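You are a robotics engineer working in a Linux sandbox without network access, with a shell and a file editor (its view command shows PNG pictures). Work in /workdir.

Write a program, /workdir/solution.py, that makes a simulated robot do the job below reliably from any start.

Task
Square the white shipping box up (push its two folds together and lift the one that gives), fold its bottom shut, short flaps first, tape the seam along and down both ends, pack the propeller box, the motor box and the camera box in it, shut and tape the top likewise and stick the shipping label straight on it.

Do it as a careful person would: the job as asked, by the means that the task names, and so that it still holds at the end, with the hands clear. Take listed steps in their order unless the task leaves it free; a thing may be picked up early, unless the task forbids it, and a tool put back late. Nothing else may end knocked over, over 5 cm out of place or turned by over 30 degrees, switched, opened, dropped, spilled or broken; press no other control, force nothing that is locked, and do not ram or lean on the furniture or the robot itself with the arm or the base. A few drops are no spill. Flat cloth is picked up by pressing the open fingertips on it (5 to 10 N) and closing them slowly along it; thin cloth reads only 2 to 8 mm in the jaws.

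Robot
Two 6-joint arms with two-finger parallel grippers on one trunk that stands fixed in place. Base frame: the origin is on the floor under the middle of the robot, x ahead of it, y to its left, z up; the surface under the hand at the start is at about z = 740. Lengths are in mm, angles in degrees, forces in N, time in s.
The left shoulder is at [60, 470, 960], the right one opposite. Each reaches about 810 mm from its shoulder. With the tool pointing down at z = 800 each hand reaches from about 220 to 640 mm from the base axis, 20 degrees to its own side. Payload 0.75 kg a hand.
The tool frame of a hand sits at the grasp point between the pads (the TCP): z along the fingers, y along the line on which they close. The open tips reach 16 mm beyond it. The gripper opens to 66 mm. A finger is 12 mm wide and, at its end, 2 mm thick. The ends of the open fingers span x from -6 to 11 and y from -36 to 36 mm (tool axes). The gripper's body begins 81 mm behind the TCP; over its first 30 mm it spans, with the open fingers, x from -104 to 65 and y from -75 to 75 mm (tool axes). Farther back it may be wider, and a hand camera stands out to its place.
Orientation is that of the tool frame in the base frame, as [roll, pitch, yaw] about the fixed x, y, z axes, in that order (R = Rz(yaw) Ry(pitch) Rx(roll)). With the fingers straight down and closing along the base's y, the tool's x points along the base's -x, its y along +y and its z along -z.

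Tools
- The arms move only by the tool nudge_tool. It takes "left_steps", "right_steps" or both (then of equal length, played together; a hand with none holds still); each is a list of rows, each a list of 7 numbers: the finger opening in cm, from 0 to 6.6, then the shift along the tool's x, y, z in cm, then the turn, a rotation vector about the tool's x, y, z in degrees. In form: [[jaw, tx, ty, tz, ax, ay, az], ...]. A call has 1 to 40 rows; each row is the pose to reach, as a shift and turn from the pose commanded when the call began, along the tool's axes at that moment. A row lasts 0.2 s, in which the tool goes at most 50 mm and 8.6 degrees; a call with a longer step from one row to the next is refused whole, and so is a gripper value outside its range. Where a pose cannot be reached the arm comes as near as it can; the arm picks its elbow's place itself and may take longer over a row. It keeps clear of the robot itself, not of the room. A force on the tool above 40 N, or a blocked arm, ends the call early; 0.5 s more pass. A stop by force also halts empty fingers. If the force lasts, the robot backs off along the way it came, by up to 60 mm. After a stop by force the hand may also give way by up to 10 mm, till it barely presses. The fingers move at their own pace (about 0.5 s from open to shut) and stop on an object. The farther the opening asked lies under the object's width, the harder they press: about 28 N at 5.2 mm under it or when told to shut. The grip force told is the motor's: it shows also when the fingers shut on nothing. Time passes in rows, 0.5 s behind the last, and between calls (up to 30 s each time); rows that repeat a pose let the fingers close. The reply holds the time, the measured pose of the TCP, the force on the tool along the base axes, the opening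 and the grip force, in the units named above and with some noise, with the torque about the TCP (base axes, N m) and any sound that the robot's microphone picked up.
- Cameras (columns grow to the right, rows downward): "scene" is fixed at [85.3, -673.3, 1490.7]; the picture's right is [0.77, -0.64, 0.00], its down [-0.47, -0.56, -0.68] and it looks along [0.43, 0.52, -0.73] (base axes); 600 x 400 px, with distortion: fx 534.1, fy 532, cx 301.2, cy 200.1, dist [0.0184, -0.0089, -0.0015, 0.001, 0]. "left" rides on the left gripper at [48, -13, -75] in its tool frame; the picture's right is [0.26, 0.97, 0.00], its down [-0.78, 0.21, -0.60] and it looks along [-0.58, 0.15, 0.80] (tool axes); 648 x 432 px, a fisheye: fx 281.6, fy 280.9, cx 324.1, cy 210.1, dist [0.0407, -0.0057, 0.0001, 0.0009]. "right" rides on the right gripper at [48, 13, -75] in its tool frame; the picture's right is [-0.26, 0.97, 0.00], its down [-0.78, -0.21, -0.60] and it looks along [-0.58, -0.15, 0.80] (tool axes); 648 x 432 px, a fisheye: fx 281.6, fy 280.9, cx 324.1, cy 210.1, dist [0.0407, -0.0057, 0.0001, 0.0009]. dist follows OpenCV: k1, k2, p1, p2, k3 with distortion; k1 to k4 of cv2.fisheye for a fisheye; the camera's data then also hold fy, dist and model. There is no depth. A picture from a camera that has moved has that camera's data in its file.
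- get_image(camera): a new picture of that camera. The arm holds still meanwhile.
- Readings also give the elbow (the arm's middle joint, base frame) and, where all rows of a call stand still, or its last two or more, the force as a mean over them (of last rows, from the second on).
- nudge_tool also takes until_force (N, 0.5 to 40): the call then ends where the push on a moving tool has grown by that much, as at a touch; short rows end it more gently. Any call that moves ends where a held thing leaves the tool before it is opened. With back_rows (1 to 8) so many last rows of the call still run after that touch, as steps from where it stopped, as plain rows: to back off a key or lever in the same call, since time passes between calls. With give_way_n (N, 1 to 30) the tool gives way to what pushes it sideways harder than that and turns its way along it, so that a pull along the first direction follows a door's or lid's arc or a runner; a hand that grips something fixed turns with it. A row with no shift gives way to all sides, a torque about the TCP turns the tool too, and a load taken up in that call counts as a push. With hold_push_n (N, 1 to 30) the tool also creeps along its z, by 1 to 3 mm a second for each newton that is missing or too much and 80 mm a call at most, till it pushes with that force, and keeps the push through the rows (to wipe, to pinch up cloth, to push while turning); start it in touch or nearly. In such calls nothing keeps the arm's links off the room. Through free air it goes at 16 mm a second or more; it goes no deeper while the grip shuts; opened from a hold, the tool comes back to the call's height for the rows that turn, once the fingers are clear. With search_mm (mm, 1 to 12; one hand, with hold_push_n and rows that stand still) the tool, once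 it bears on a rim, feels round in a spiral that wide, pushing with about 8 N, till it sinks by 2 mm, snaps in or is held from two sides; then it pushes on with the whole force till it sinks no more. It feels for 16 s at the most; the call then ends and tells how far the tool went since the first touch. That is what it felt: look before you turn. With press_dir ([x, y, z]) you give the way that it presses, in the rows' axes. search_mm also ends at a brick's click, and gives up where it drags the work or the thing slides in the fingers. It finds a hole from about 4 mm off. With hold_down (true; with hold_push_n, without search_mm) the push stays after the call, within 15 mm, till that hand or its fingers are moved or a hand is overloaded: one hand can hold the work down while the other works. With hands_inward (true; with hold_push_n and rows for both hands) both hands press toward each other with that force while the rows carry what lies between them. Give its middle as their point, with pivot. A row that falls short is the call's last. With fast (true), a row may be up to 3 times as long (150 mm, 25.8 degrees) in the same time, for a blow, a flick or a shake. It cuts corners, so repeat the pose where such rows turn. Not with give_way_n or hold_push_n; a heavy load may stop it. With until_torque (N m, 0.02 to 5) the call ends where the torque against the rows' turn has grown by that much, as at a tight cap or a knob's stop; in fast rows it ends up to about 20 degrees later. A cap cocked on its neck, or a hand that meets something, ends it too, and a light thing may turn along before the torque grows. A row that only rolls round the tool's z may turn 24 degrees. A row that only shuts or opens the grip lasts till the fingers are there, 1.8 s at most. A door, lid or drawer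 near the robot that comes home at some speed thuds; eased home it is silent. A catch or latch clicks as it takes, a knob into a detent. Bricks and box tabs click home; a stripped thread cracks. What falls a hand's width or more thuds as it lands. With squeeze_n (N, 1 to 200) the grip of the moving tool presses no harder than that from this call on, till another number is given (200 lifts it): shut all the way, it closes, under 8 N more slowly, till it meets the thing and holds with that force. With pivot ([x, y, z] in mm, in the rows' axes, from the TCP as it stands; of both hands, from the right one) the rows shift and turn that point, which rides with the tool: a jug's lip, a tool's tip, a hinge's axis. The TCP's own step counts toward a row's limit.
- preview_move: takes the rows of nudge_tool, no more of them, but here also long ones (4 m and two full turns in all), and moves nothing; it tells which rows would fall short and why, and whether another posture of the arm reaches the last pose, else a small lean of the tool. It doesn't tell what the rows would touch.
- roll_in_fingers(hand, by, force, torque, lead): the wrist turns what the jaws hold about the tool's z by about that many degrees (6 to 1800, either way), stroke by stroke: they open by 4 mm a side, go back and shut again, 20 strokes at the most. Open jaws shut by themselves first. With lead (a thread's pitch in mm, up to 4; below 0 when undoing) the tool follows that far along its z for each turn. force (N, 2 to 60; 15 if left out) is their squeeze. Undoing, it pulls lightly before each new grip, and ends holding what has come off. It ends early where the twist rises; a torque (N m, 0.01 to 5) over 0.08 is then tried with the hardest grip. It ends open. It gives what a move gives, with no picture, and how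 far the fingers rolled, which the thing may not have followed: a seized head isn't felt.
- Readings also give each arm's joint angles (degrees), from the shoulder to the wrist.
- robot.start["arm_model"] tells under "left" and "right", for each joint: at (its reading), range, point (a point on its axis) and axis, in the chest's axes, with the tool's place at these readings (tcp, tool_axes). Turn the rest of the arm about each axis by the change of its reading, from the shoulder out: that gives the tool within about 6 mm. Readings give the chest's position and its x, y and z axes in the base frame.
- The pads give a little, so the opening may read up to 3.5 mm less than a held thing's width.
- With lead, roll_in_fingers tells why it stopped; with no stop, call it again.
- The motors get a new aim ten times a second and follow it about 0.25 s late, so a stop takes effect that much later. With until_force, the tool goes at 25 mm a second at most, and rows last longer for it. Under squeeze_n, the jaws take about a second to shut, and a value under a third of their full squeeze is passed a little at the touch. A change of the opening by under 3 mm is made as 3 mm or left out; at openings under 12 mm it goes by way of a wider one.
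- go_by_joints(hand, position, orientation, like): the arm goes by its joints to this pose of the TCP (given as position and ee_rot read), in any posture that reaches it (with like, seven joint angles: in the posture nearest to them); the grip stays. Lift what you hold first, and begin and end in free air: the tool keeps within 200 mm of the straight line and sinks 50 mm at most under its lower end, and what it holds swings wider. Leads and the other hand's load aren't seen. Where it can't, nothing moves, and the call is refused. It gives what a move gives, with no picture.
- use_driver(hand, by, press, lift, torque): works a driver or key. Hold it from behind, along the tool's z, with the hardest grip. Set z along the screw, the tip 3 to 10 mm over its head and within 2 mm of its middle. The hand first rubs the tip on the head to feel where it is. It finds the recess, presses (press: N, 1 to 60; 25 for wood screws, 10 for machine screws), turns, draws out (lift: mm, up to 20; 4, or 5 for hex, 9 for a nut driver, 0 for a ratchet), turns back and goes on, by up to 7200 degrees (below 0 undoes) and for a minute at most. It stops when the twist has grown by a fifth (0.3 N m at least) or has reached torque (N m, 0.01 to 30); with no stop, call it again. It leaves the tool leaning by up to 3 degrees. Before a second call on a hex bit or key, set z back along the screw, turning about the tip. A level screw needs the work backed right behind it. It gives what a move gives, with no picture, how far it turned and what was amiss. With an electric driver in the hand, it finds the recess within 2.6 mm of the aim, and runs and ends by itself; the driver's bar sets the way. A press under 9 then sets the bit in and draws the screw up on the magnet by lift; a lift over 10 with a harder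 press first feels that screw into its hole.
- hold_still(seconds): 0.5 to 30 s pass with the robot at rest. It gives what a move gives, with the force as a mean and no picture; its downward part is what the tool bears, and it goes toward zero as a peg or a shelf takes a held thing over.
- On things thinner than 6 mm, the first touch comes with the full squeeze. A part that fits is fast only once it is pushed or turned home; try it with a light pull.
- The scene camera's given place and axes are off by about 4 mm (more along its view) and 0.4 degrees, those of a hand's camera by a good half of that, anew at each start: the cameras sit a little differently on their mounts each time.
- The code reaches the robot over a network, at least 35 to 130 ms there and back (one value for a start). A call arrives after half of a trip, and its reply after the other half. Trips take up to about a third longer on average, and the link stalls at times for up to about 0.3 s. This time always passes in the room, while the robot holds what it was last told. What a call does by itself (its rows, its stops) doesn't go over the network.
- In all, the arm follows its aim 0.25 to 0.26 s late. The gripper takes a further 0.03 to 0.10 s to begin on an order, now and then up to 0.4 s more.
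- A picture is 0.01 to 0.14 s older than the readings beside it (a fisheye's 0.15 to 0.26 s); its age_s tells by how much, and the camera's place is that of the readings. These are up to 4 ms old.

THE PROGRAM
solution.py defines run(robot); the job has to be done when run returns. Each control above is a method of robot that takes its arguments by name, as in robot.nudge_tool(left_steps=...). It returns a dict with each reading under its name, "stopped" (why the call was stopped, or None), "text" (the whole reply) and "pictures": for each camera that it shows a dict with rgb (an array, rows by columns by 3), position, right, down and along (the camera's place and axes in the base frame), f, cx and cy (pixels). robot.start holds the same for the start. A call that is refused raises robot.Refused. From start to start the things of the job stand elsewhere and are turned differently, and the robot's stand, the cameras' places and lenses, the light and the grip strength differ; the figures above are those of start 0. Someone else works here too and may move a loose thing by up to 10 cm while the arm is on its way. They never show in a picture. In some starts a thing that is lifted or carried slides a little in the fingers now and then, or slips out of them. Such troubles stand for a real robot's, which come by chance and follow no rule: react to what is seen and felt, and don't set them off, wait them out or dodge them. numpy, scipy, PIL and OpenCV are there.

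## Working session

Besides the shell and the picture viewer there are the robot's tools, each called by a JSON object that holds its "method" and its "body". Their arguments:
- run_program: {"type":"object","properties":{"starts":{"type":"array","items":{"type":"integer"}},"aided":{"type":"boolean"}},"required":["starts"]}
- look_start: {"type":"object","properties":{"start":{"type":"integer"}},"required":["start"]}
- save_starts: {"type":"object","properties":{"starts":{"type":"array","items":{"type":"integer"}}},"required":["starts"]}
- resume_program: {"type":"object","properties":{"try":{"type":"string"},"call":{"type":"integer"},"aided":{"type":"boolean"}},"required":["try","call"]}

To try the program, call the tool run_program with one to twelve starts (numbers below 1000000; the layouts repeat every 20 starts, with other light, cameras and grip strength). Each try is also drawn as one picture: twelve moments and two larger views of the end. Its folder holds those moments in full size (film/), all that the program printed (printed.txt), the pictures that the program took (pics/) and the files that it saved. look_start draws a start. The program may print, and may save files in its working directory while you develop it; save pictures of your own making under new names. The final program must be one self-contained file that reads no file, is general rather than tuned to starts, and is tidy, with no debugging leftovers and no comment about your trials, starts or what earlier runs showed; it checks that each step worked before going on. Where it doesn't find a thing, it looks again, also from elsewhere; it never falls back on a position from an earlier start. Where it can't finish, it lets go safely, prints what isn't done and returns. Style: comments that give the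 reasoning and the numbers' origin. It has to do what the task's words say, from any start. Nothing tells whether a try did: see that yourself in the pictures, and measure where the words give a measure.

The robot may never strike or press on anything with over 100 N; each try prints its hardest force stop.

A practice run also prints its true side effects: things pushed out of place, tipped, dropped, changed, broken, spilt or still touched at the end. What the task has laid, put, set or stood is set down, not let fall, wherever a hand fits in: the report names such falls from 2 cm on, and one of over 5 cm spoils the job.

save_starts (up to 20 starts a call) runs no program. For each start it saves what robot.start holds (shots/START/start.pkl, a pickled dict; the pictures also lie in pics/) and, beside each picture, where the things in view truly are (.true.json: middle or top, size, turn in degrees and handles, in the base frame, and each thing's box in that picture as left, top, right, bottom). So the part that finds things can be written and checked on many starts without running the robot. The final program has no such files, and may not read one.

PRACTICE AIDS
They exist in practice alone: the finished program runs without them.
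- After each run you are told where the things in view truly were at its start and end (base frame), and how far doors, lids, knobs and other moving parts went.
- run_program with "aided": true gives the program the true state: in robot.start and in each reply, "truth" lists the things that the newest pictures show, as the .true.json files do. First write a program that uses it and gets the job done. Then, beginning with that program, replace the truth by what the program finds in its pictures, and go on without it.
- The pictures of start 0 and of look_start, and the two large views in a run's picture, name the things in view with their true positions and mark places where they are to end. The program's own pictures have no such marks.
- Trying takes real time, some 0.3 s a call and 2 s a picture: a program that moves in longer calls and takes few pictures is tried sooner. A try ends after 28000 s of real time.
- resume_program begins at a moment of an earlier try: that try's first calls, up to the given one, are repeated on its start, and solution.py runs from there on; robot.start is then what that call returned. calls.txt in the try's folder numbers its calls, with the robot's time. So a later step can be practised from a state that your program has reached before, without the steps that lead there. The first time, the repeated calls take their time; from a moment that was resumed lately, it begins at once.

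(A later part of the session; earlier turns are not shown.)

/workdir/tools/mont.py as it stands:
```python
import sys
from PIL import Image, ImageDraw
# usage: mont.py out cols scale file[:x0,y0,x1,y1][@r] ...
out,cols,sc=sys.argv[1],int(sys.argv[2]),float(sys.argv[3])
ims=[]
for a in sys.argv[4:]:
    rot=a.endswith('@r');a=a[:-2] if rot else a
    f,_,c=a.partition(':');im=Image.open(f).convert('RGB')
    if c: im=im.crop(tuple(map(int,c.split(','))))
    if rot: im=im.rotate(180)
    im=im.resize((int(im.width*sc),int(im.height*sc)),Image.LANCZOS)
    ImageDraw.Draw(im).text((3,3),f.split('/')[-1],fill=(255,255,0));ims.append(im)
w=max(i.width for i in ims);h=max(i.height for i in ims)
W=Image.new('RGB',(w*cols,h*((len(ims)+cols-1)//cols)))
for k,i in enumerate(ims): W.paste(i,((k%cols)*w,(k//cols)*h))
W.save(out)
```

{"method": "run_program", "body": {"starts": [252,240,241,242,243]}}

```text
start 252: the program ran to its end; ended at 1420 s after 824 calls; force stops 0; side effects: none; picture: runs/192_start252/film.png
truly, at the start (base frame, mm): white shipping box middle [426.0, -163.0, 742.0], turned -102.0 degrees; propeller box middle [340.0, 55.0, 755.0], turned -86.0 degrees; white shipping box inside top [382.0, -153.0, 818.0], turned -102.0 degrees; motor box middle [247.0, -7.0, 760.0], turned 165.0 degrees; camera box middle [247.0, 118.0, 757.0], turned -103.0 degrees; shipping label middle [432.0, 171.0, 815.0], turned -105.0 degrees; label feeder middle [458.0, 164.0, 777.0], turned -105.0 degrees; white shipping box left bottom flap middle [350.0, -111.0, 748.0], turned to 0.0 degrees (shut 90.0, open 0.0); white shipping box front bottom flap middle [339.0, -144.0, 742.0], turned to 0.0 degrees (shut 90.0, open 0.0); white shipping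 box back bottom flap middle [308.0, -291.0, 751.0], turned to 0.0 degrees (shut 90.0, open 0.0); white shipping box left wall middle [433.0, -128.0, 748.0], turned to 2.0 degrees (shut 90.0, open 0.0); white shipping box back wall middle [395.0, -309.0, 751.0], turned to 178.0 degrees (shut 90.0, open 0.0); white shipping box right bottom flap middle [304.0, -326.0, 744.0], turned to -0.0 degrees (shut 90.0, open 0.0); white shipping box right wall middle [388.0, -344.0, 744.0], turned to 2.0 degrees (shut 90.0, open 0.0); white shipping box left top flap middle [516.0, -146.0, 748.0], turned to 0.0 degrees (shut 90.0, open 0.0); white shipping box front top flap middle [513.0, -181.0, 742.0], turned to 0.0 degrees (shut 90.0, open 0.0)
truly, at the end (base frame, mm): white shipping box middle [326.0, -154.0, 793.0], turned 126.0 degrees; shipping label middle [413.0, -87.0, 845.0], turned -141.0 degrees; nose camera middle [232.0, 480.0, 750.0], turned -90.0 degrees; green clip-in battery middle [330.0, 447.0, 754.0], turned -90.0 degrees; blue tape gun middle [406.0, -560.0, 769.0], turned 3.0 degrees; purple flight controller middle [230.0, 550.0, 745.0], turned -90.0 degrees; top plate middle [333.0, 540.0, 747.0], turned -90.0 degrees; red trainer propeller middle [481.0, 500.0, 750.0], turned 0.0 degrees; white shipping box left top flap middle [429.0, -166.0, 838.0], turned to 92.0 degrees (shut 90.0, open 0.0); white shipping box front top flap middle [357.0, -131.0, 843.0], turned to 90.2 degrees (shut 90.0, open 0.0); speed controller deck middle [275.0, 660.0, 752.0], turned -90.0 degrees; white shipping box left wall middle [453.0, -195.0, 793.0], turned to 87.4 degrees (shut 90.0, open 0.0); label feeder middle [458.0, 164.0, 777.0], turned -105.0 degrees
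truly, parts that move: white shipping box left bottom flap turns from 90 (shut) to 0 (open) degrees: 0 at the start, -0.7 to 153.9 on the way, 89.7 at the end; white shipping box front bottom flap turns from 90 (shut) to 0 (open) degrees: 0 at the start, 0 to 90.5 on the way, 90 at the end; white shipping box back bottom flap turns from 90 (shut) to 0 (open) degrees: 0 at the start, -0.9 to 90.5 on the way, 90 at the end; white shipping box left wall turns from 90 (shut) to 0 (open) degrees: 2 at the start, 2 to 131.3 on the way, 87.4 at the end; white shipping box back wall turns from 90 (shut) to 0 (open) degrees: 178 at the start, 48.7 to 178 on the way, 92.6 at the end; white shipping box right bottom flap turns from 90 (shut) to 0 (open) degrees: -0 at the start, -1.1 to 154.1 on the way, 89.7 at the end; white shipping box right wall turns from 90 (shut) to 0 (open) degrees: 2 at the start, 2 to 131.3 on the way, 87.4 at the end; white shipping box left top flap turns from 90 (shut) to 0 (open) degrees: 0 at the start, -0.7 to 154.9 on the way, 92 at the end
While trying to open the flat box: the camera box seems to have been moved.
While trying to put the tape gun back: the tape gun has left the fingers.
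The box is packed, taped and labelled.

start 240: the program ran to its end; ended at 1369 s after 748 calls; force stops 0; side effects: none; picture: runs/192_start240/film.png
truly, at the start (base frame, mm): white shipping box middle [444.0, -165.0, 742.0], turned -98.0 degrees; propeller box middle [374.0, 52.0, 755.0], turned -94.0 degrees; white shipping box inside top [400.0, -158.0, 818.0], turned -98.0 degrees; motor box middle [264.0, 161.0, 760.0], turned 46.0 degrees; camera box middle [236.0, -8.0, 757.0], turned -100.0 degrees; shipping label middle [492.0, 113.0, 815.0], turned -78.0 degrees; white shipping box back wall middle [422.0, -313.0, 751.0], turned to 178.0 degrees (shut 90.0, open 0.0); white shipping box back top flap middle [510.0, -326.0, 751.0], turned to 0.0 degrees (shut 90.0, open 0.0); white shipping box back bottom flap middle [335.0, -300.0, 751.0], turned to 0.0 degrees (shut 90.0, open 0.0); white shipping box front top flap middle [532.0, -178.0, 742.0], turned to 0.0 degrees (shut 90.0, open 0.0); white shipping box left wall middle [450.0, -130.0, 748.0], turned to 2.0 degrees (shut 90.0, open 0.0); label feeder middle [518.0, 119.0, 777.0], turned -78.0 degrees; white shipping box left top flap middle [534.0, -142.0, 748.0], turned to 0.0 degrees (shut 90.0, open 0.0); leaflet middle [680.0, -192.0, 873.0], turned -100.0 degrees; white shipping box front bottom flap middle [357.0, -152.0, 742.0], turned to 0.0 degrees (shut 90.0, open 0.0); white shipping box left bottom flap middle [366.0, -117.0, 748.0], turned to 0.0 degrees (shut 90.0, open 0.0)
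truly, at the end (base frame, mm): white shipping box middle [335.0, -164.0, 793.0], turned 138.0 degrees; shipping label middle [407.0, -82.0, 845.0], turned -131.0 degrees; nose camera middle [231.0, 480.0, 750.0], turned -90.0 degrees; green clip-in battery middle [330.0, 447.0, 754.0], turned -90.0 degrees; blue tape gun middle [427.0, -530.0, 769.0], turned 6.0 degrees; purple flight controller middle [230.0, 550.0, 745.0], turned -90.0 degrees; top plate middle [333.0, 540.0, 747.0], turned -90.0 degrees; red trainer propeller middle [481.0, 500.0, 750.0], turned 0.0 degrees; white shipping box front top flap middle [361.0, -135.0, 843.0], turned to 90.2 degrees (shut 90.0, open 0.0); speed controller deck middle [275.0, 660.0, 752.0], turned -90.0 degrees; white shipping box left top flap middle [438.0, -155.0, 839.0], turned to 90.3 degrees (shut 90.0, open 0.0)
truly, parts that move: white shipping box back wall turns from 90 (shut) to 0 (open) degrees: 178 at the start, 48.3 to 178 on the way, 92.5 at the end; white shipping box back top flap turns from 90 (shut) to 0 (open) degrees: 0 at the start, -63.6 to 90.3 on the way, 90.2 at the end; white shipping box back bottom flap turns from 90 (shut) to 0 (open) degrees: 0 at the start, -2.7 to 90.5 on the way, 90 at the end; white shipping box front top flap turns from 90 (shut) to 0 (open) degrees: 0 at the start, -65.9 to 90.4 on the way, 90.2 at the end; white shipping box left wall turns from 90 (shut) to 0 (open) degrees: 2 at the start, 2 to 131.7 on the way, 87.5 at the end; white shipping box left top flap turns from 90 (shut) to 0 (open) degrees: 0 at the start, 0 to 153.2 on the way, 90.3 at the end; white shipping box front bottom flap turns from 90 (shut) to 0 (open) degrees: 0 at the start, 0 to 90.4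 on the way, 89.9 at the end; white shipping box left bottom flap turns from 90 (shut) to 0 (open) degrees: 0 at the start, -1.2 to 154.2 on the way, 89.7 at the end
While trying to pack the propeller box: the propeller box seems to have been moved.
The box is packed, taped and labelled.

start 241: the program ran to its end; ended at 1363 s after 809 calls; force stops 0; side effects: none; picture: runs/192_start241/film.png
truly, at the start (base frame, mm): white shipping box middle [346.0, -149.0, 742.0], turned -60.0 degrees; propeller box middle [339.0, 127.0, 755.0], turned -83.0 degrees; white shipping box inside top [307.0, -171.0, 818.0], turned -60.0 degrees; motor box middle [257.0, 23.0, 760.0], turned 11.0 degrees; camera box middle [233.0, 169.0, 757.0], turned -111.0 degrees; shipping label middle [504.0, 105.0, 815.0], turned -96.0 degrees; white shipping box left bottom flap middle [255.0, -161.0, 748.0], turned to 0.0 degrees (shut 90.0, open 0.0); white shipping box left wall middle [329.0, -119.0, 748.0], turned to 2.0 degrees (shut 90.0, open 0.0); white shipping box front bottom flap middle [269.0, -193.0, 742.0], turned to 0.0 degrees (shut 90.0, open 0.0); white shipping box left top flap middle [403.0, -77.0, 748.0], turned to 0.0 degrees (shut 90.0, open 0.0); white shipping box back bottom flap middle [343.0, -324.0, 751.0], turned to 0.0 degrees (shut 90.0, open 0.0); white shipping box back wall middle [420.0, -280.0, 751.0], turned to 178.0 degrees (shut 90.0, open 0.0); white shipping box front top flap middle [424.0, -106.0, 742.0], turned to 0.0 degrees (shut 90.0, open 0.0); white shipping box right wall middle [438.0, -311.0, 744.0], turned to 2.0 degrees (shut 90.0, open 0.0); white shipping box back top flap middle [497.0, -236.0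, 751.0], turned to 0.0 degrees (shut 90.0, open 0.0); label feeder middle [530.0, 102.0, 777.0], turned -96.0 degrees
truly, at the end (base frame, mm): white shipping box middle [329.0, -156.0, 793.0], turned 127.0 degrees; shipping label middle [419.0, -90.0, 845.0], turned -141.0 degrees; green clip-in battery middle [330.0, 447.0, 754.0], turned -90.0 degrees; nose camera middle [232.0, 480.0, 750.0], turned -90.0 degrees; blue tape gun middle [388.0, -485.0, 769.0], turned 14.0 degrees; purple flight controller middle [230.0, 550.0, 745.0], turned -90.0 degrees; top plate middle [333.0, 540.0, 747.0], turned -90.0 degrees; red trainer propeller middle [481.0, 500.0, 750.0], turned 0.0 degrees; white shipping box left top flap middle [433.0, -167.0, 839.0], turned to 89.8 degrees (shut 90.0, open 0.0); white shipping box front top flap middle [360.0, -133.0, 843.0], turned to 90.1 degrees (shut 90.0, open 0.0); speed controller deck middle [275.0, 660.0, 752.0], turned -90.0 degrees; white shipping box left wall middle [457.0, -197.0, 792.0], turned to 88.6 degrees (shut 90.0, open 0.0)
truly, parts that move: white shipping box left bottom flap turns from 90 (shut) to 0 (open) degrees: 0 at the start, -1.3 to 155.6 on the way, 89.7 at the end; white shipping box left wall turns from 90 (shut) to 0 (open) degrees: 2 at the start, 2 to 131.8 on the way, 88.6 at the end; white shipping box front bottom flap turns from 90 (shut) to 0 (open) degrees: 0 at the start, 0 to 90.4 on the way, 89.9 at the end; white shipping box left top flap turns from 90 (shut) to 0 (open) degrees: 0 at the start, -0.6 to 151.9 on the way, 89.8 at the end; white shipping box back bottom flap turns from 90 (shut) to 0 (open) degrees: 0 at the start, -1.3 to 90.4 on the way, 90 at the end; white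 shipping box back wall turns from 90 (shut) to 0 (open) degrees: 178 at the start, 48.2 to 178 on the way, 91.4 at the end; white shipping box front top flap turns from 90 (shut) to 0 (open) degrees: 0 at the start, -64.7 to 90.3 on the way, 90.1 at the end; white shipping box right wall turns from 90 (shut) to 0 (open) degrees: 2 at the start, 2 to 131.8 on the way, 88.6 at the end
The box is packed, taped and labelled.

start 242: the program ran to its end; ended at 2238 s after 1287 calls; force stops 8, the hardest at 51 N; side effects: none; picture: runs/192_start242/film.png
truly, at the start (base frame, mm): white shipping box middle [327.0, -126.0, 742.0], turned -94.0 degrees; propeller box middle [381.0, 81.0, 755.0], turned -83.0 degrees; white shipping box inside top [283.0, -123.0, 818.0], turned -94.0 degrees; motor box middle [258.0, 96.0, 760.0], turned -87.0 degrees; camera box middle [317.0, 213.0, 757.0], turned -154.0 degrees; shipping label middle [489.0, 138.0, 815.0], turned -85.0 degrees; white shipping box front top flap middle [416.0, -133.0, 742.0], turned to 0.0 degrees (shut 90.0, open 0.0); white shipping box left top flap middle [415.0, -97.0, 748.0], turned to 0.0 degrees (shut 90.0, open 0.0); white shipping box left wall middle [330.0, -91.0, 748.0], turned to 2.0 degrees (shut 90.0, open 0.0); white shipping box back top flap middle [406.0, -282.0, 751.0], turned to 0.0 degrees (shut 90.0, open 0.0); white shipping box back wall middle [317.0, -276.0, 751.0], turned to 178.0 degrees (shut 90.0, open 0.0); leaflet middle [611.0, -175.0, 873.0], turned -95.0 degrees; white shipping box front bottom flap middle [239.0, -120.0, 742.0], turned to 0.0 degrees (shut 90.0, open 0.0); white shipping box left bottom flap middle [245.0, -85.0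, 748.0], turned to 0.0 degrees (shut 90.0, open 0.0); white shipping box back bottom flap middle [228.0, -270.0, 751.0], turned to 0.0 degrees (shut 90.0, open 0.0); label feeder middle [515.0, 140.0, 777.0], turned -85.0 degrees
truly, at the end (base frame, mm): white shipping box middle [207.0, -218.0, 793.0], turned 99.0 degrees; shipping label middle [336.0, -199.0, 846.0], turned -170.0 degrees; white shipping box left top flap middle [294.0, -276.0, 840.0], turned to 89.7 degrees (shut 90.0, open 0.0); white shipping box left wall middle [301.0, -314.0, 793.0], turned to 88.6 degrees (shut 90.0, open 0.0); green clip-in battery middle [330.0, 497.0, 754.0], turned -90.0 degrees; white shipping box front top flap middle [245.0, -212.0, 844.0], turned to 89.9 degrees (shut 90.0, open 0.0); nose camera middle [232.0, 530.0, 750.0], turned -90.0 degrees; white shipping box back top flap middle [321.0, -196.0, 843.0], turned to 89.9 degrees (shut 90.0, open 0.0); purple flight controller middle [230.0, 600.0, 745.0], turned -90.0 degrees; top plate middle [333.0, 590.0, 747.0], turned -90.0 degrees; white shipping box right top flap middle [272.0, -131.0, 840.0], turned to 89.7 degrees (shut 90.0, open 0.0); red trainer propeller middle [481.0, 550.0, 750.0], turned 0.0 degrees; blue tape gun middle [529.0, -637.0, 769.0], turned 10.0 degrees
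truly, parts that move: white shipping box front top flap turns from 90 (shut) to 0 (open) degrees: 0 at the start, -62.4 to 90.3 on the way, 89.9 at the end; white shipping box left top flap turns from 90 (shut) to 0 (open) degrees: 0 at the start, -1 to 152.8 on the way, 89.7 at the end; white shipping box left wall turns from 90 (shut) to 0 (open) degrees: 2 at the start, 2 to 130.7 on the way, 88.6 at the end; white shipping box back top flap turns from 90 (shut) to 0 (open) degrees: 0 at the start, -60.8 to 90.3 on the way, 89.9 at the end; white shipping box back wall turns from 90 (shut) to 0 (open) degrees: 178 at the start, 49.3 to 178 on the way, 91.4 at the end; white shipping box front bottom flap turns from 90 (shut) to 0 (open) degrees: 0 at the start, 0 to 90.6 on the way, 90 at the end; white shipping box left bottom flap turns from 90 (shut) to 0 (open) degrees: 0 at the start, -1.2 to 154.1 on the way, 89.7 at the end; white shipping box back bottom flap turns from 90 (shut) to 0 (open) degrees: 0 at the start, -1.3 to 90.6 on the way, 90 at the end
While trying to open the flat box: the propeller box seems to have been moved.
While trying to open the flat box: stopped in row 18 (left hand): the force on the tool passed its limit at 40 N (the readings are from after the stop); the commanded pose is now the measured one.
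While trying to open the flat box: stopped in row 17 (left hand): the force on the tool passed its limit at 40 N (the readings are from after the stop); the commanded pose is now the measured one.
While trying to stick the label on: the label seems to have been moved.
While trying to stick the label on: no free way for the left arm.
While trying to stick the label on: the label seems to have been moved.
While trying to stick the label on: the label seems to have been moved.
While trying to stick the label on: no free way for the left arm.
Giving up: could not stick the label on. Not done: stick the label on; put the tape gun back.

start 243: the program ran to its end; ended at 1404 s after 769 calls; force stops 0; side effects: none; picture: runs/192_start243/film.png
truly, at the start (base frame, mm): white shipping box middle [305.0, -140.0, 742.0], turned -87.0 degrees; propeller box middle [365.0, 80.0, 755.0], turned -74.0 degrees; white shipping box inside top [261.0, -143.0, 818.0], turned -87.0 degrees; motor box middle [236.0, 113.0, 760.0], turned 98.0 degrees; camera box middle [264.0, 274.0, 757.0], turned 118.0 degrees; shipping label middle [487.0, 36.0, 815.0], turned -115.0 degrees; white shipping box back top flap middle [403.0, -285.0, 751.0], turned to 0.0 degrees (shut 90.0, open 0.0); white shipping box back wall middle [314.0, -290.0, 751.0], turned to 178.0 degrees (shut 90.0, open 0.0); white shipping box front top flap middle [394.0, -135.0, 742.0], turned to 0.0 degrees (shut 90.0, open 0.0); white shipping box left top flap middle [388.0, -100.0, 748.0], turned to 0.0 degrees (shut 90.0, open 0.0); white shipping box left wall middle [303.0, -105.0, 748.0], turned to 2.0 degrees (shut 90.0, open 0.0); white shipping box back bottom flap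 middle [225.0, -295.0, 751.0], turned to 0.0 degrees (shut 90.0, open 0.0); white shipping box front bottom flap middle [216.0, -146.0, 742.0], turned to 0.0 degrees (shut 90.0, open 0.0); white shipping box left bottom flap middle [218.0, -111.0, 748.0], turned to 0.0 degrees (shut 90.0, open 0.0); label feeder middle [511.0, 25.0, 777.0], turned -115.0 degrees; blue tape gun middle [435.0, -500.0, 769.0], turned 2.0 degrees
truly, at the end (base frame, mm): white shipping box middle [312.0, -165.0, 792.0], turned 137.0 degrees; shipping label middle [383.0, -82.0, 845.0], turned -132.0 degrees; green clip-in battery middle [330.0, 497.0, 754.0], turned -90.0 degrees; nose camera middle [232.0, 530.0, 750.0], turned -90.0 degrees; blue tape gun middle [433.0, -497.0, 769.0], turned 2.0 degrees; top plate middle [333.0, 590.0, 747.0], turned -90.0 degrees; white shipping box front top flap middle [338.0, -137.0, 843.0], turned to 90.2 degrees (shut 90.0, open 0.0); red trainer propeller middle [481.0, 550.0, 750.0], turned 0.0 degrees; white shipping box left top flap middle [415.0, -157.0, 839.0], turned to 90.9 degrees (shut 90.0, open 0.0); white shipping box left wall middle [444.0, -182.0, 792.0], turned to 87.5 degrees (shut 90.0, open 0.0)
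truly, parts that move: white shipping box back top flap turns from 90 (shut) to 0 (open) degrees: 0 at the start, -64.7 to 90.4 on the way, 90.2 at the end; white shipping box back wall turns from 90 (shut) to 0 (open) degrees: 178 at the start, 49.2 to 178 on the way, 92.5 at the end; white shipping box front top flap turns from 90 (shut) to 0 (open) degrees: 0 at the start, -68.1 to 90.4 on the way, 90.2 at the end; white shipping box left top flap turns from 90 (shut) to 0 (open) degrees: 0 at the start, -0.8 to 153.4 on the way, 90.9 at the end; white shipping box left wall turns from 90 (shut) to 0 (open) degrees: 2 at the start, 2 to 130.8 on the way, 87.5 at the end; white shipping box back bottom flap turns from 90 (shut) to 0 (open) degrees: 0 at the start, -1.1 to 90.4 on the way, 90 at the end; white shipping box front bottom flap turns from 90 (shut) to 0 (open) degrees: 0 at the start, 0 to 90.5 on the way, 90 at the end; white shipping box left bottom flap turns from 90 (shut) to 0 (open) degrees: 0 at the start, -1.1 to 154.6 on the way, 89.7 at the end
While trying to stick the label on: the label seems to have been moved.
The box is packed, taped and labelled.
```

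View /workdir/v/m.png

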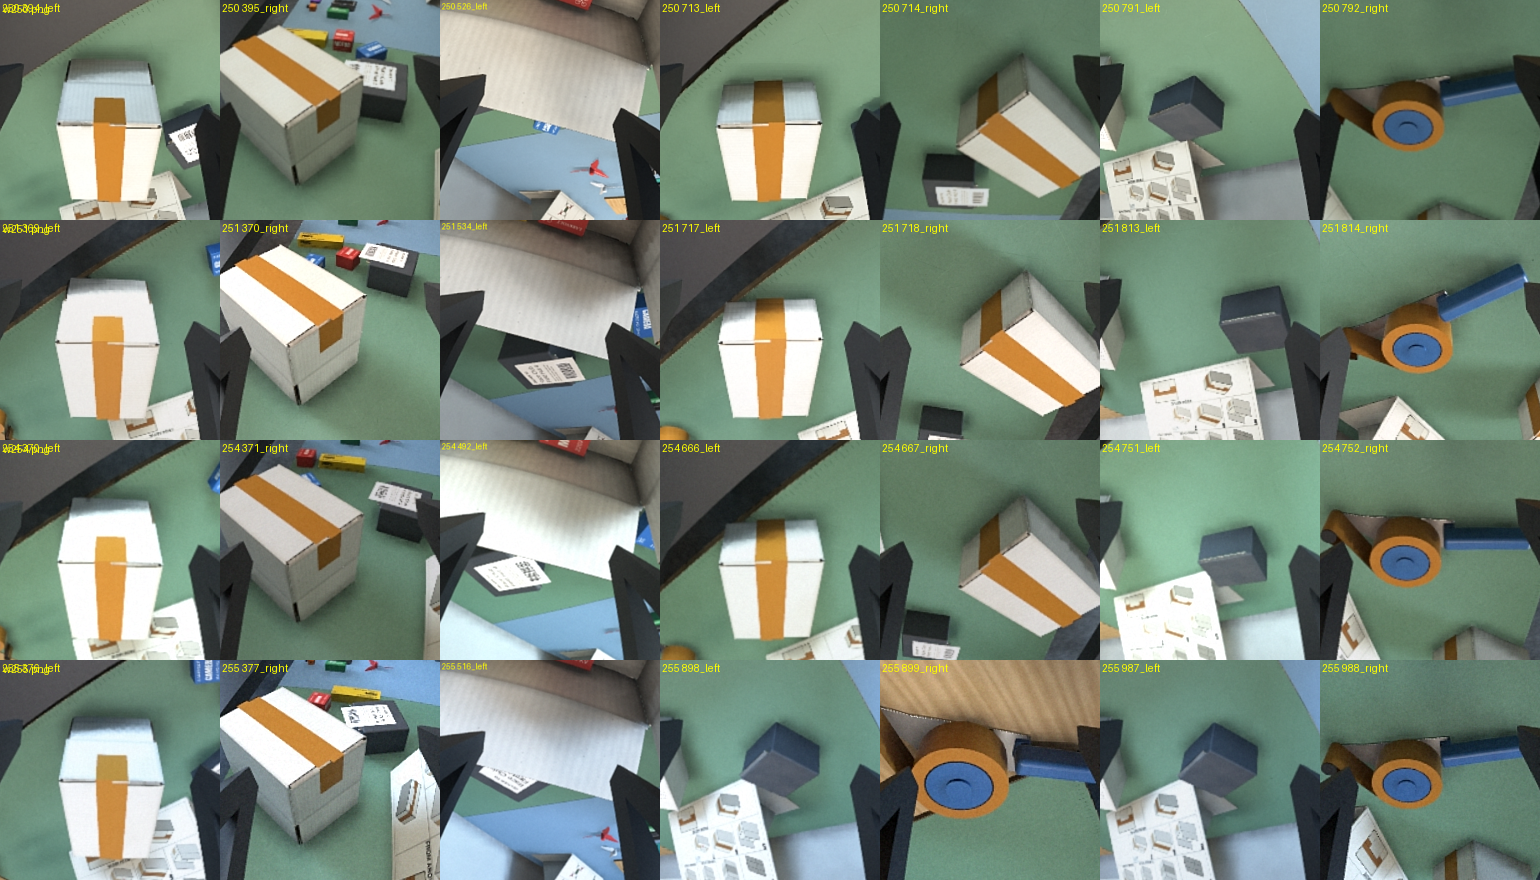

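```bash
cd /workdir; cmp solution.py solution_192.py && echo same; timeout 8 python3 tools/mont.py v/p.png 4 0.7 runs/191_start25[3-9]/film/11_* runs/192_start*/film/11_*; (for s in 240 241 243 252; do timeout 8 python3 tools/verify.py 192 $s v/w$s.png >/dev/null 2>&1 & done; timeout 8 python3 tools/inside.py 192 240,241,243,252 v/o1.png >/dev/null 2>&1 & timeout 8 python3 tools/inside.py 191 254,255,256,257,258,259 v/o2.png >/dev/null 2>&1 & wait); timeout 5 python3 tools/mont.py v/m.png 1 1 v/w240.png v/w241.png v/w243.png v/w252.png
```

```text
same
```

View /workdir/v/p.png

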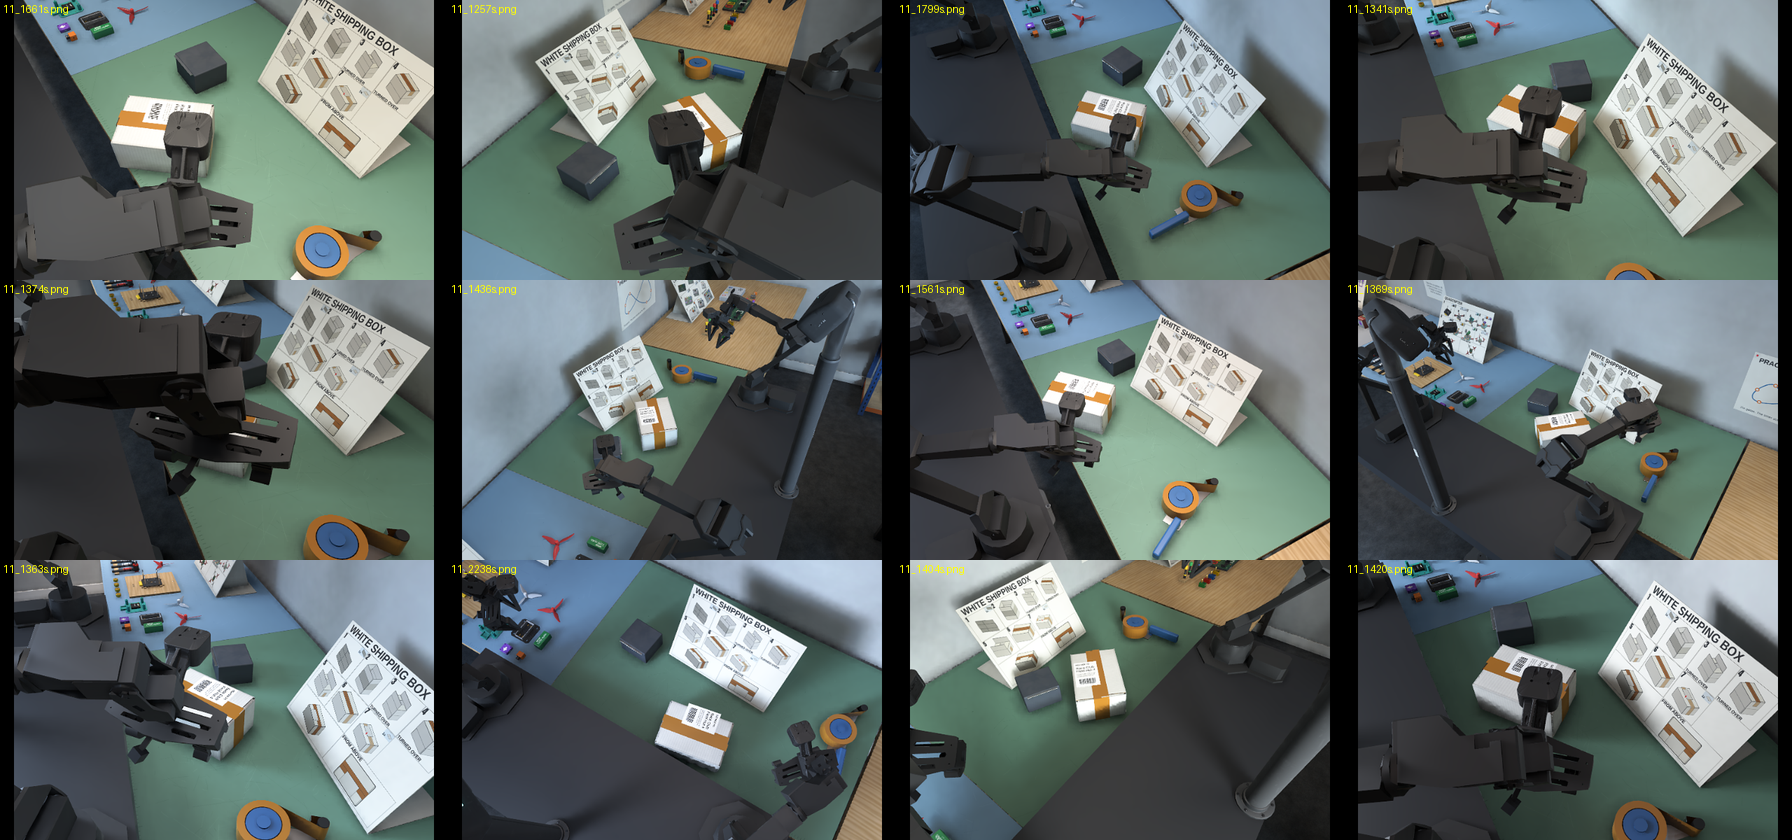

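View /workdir/v/m.png

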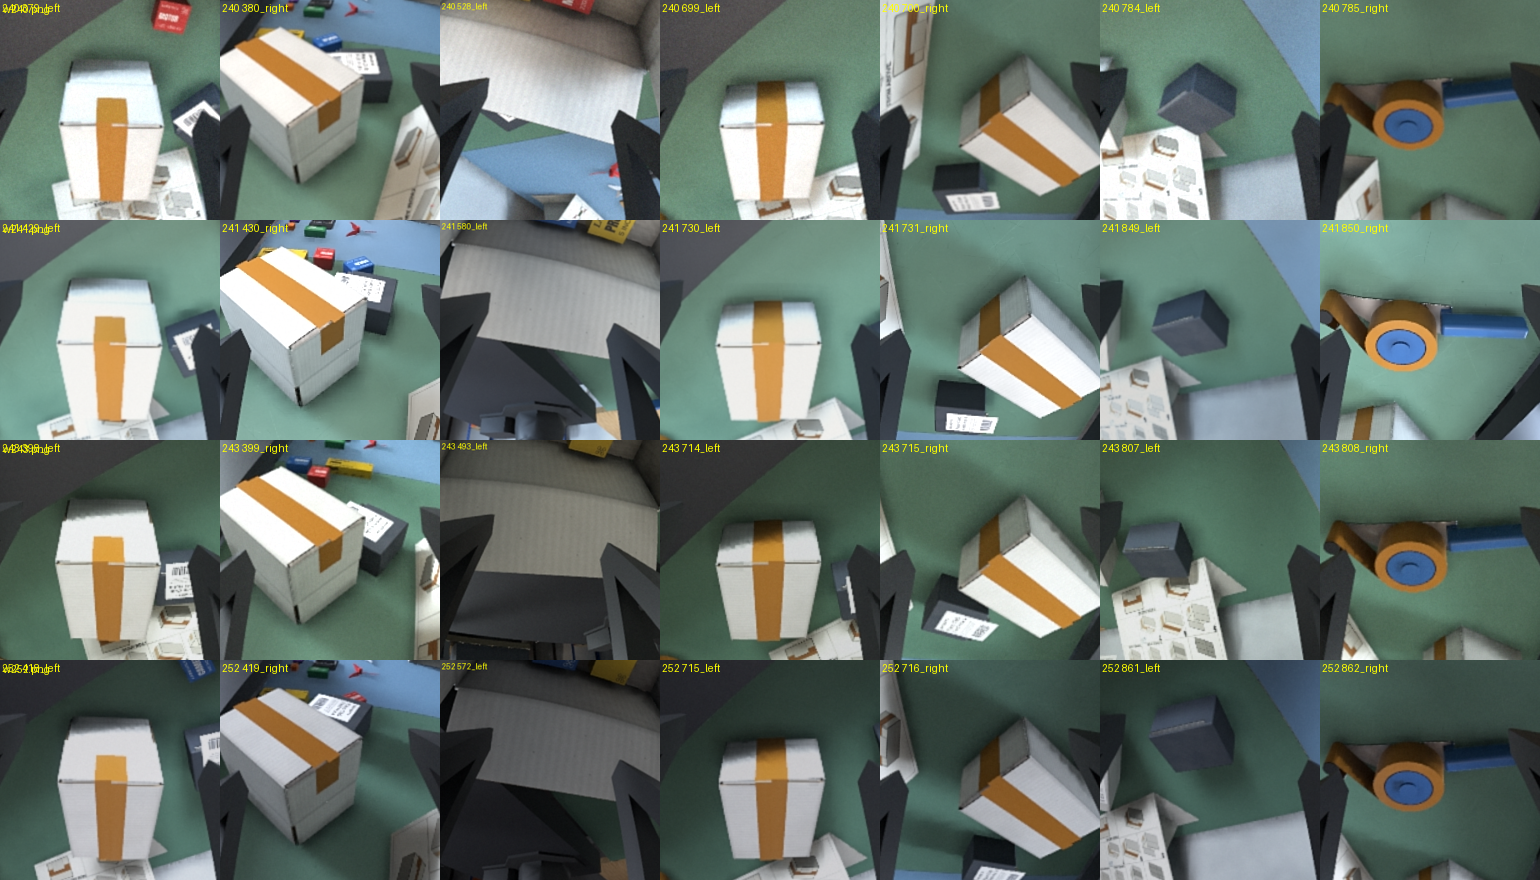

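View /workdir/v/o1.png

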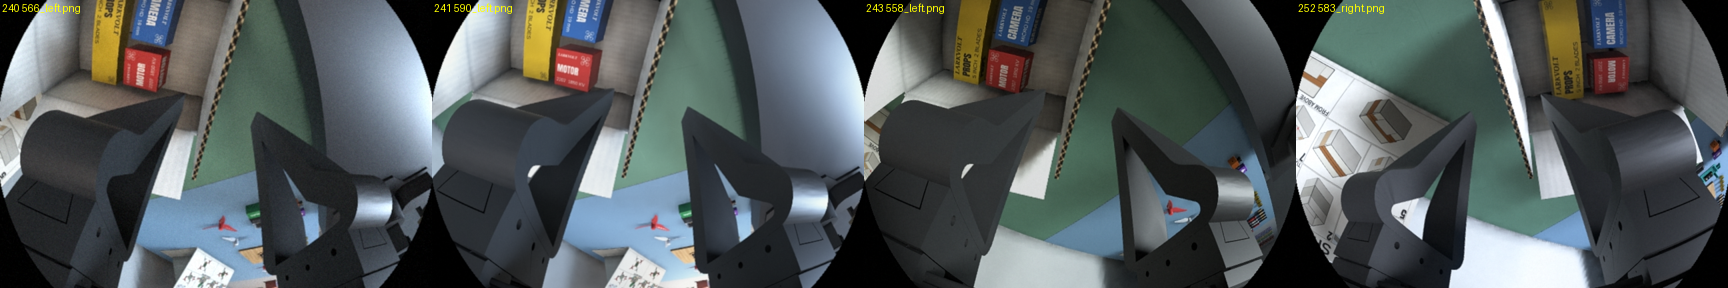

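View /workdir/v/o2.png

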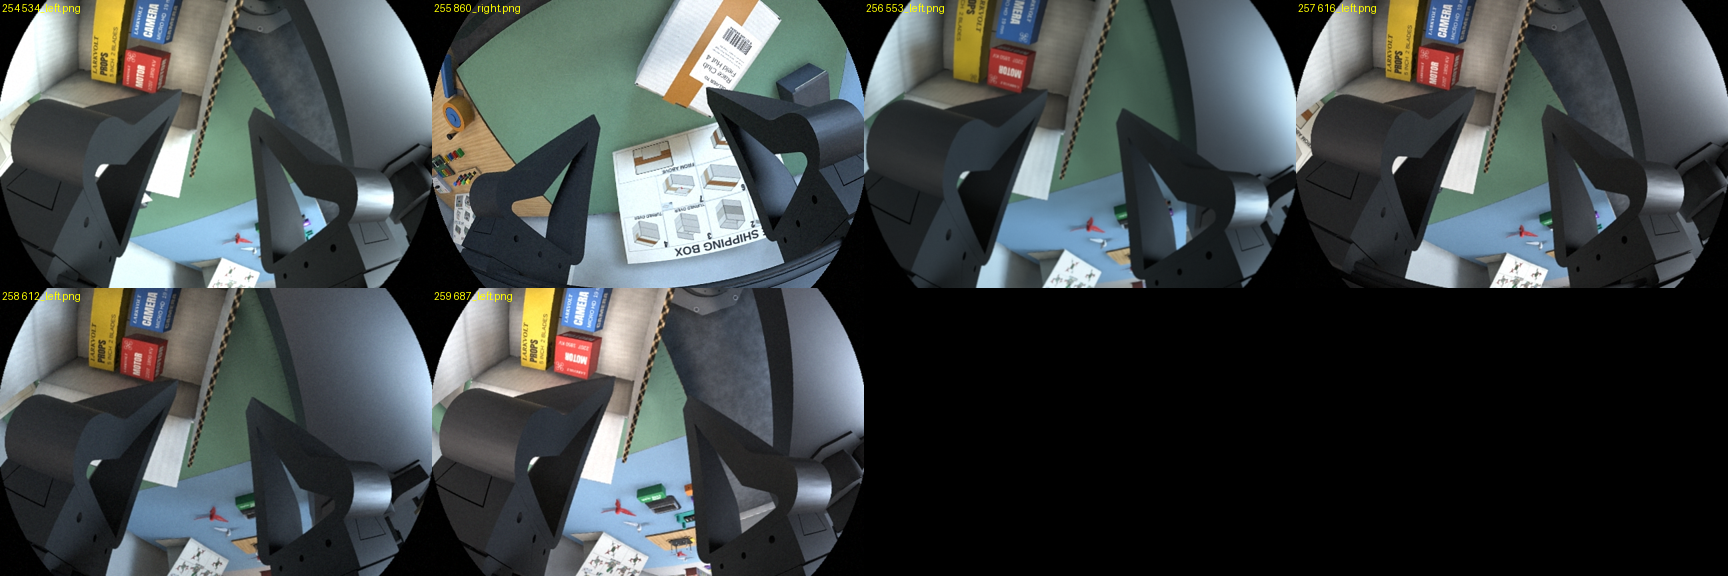

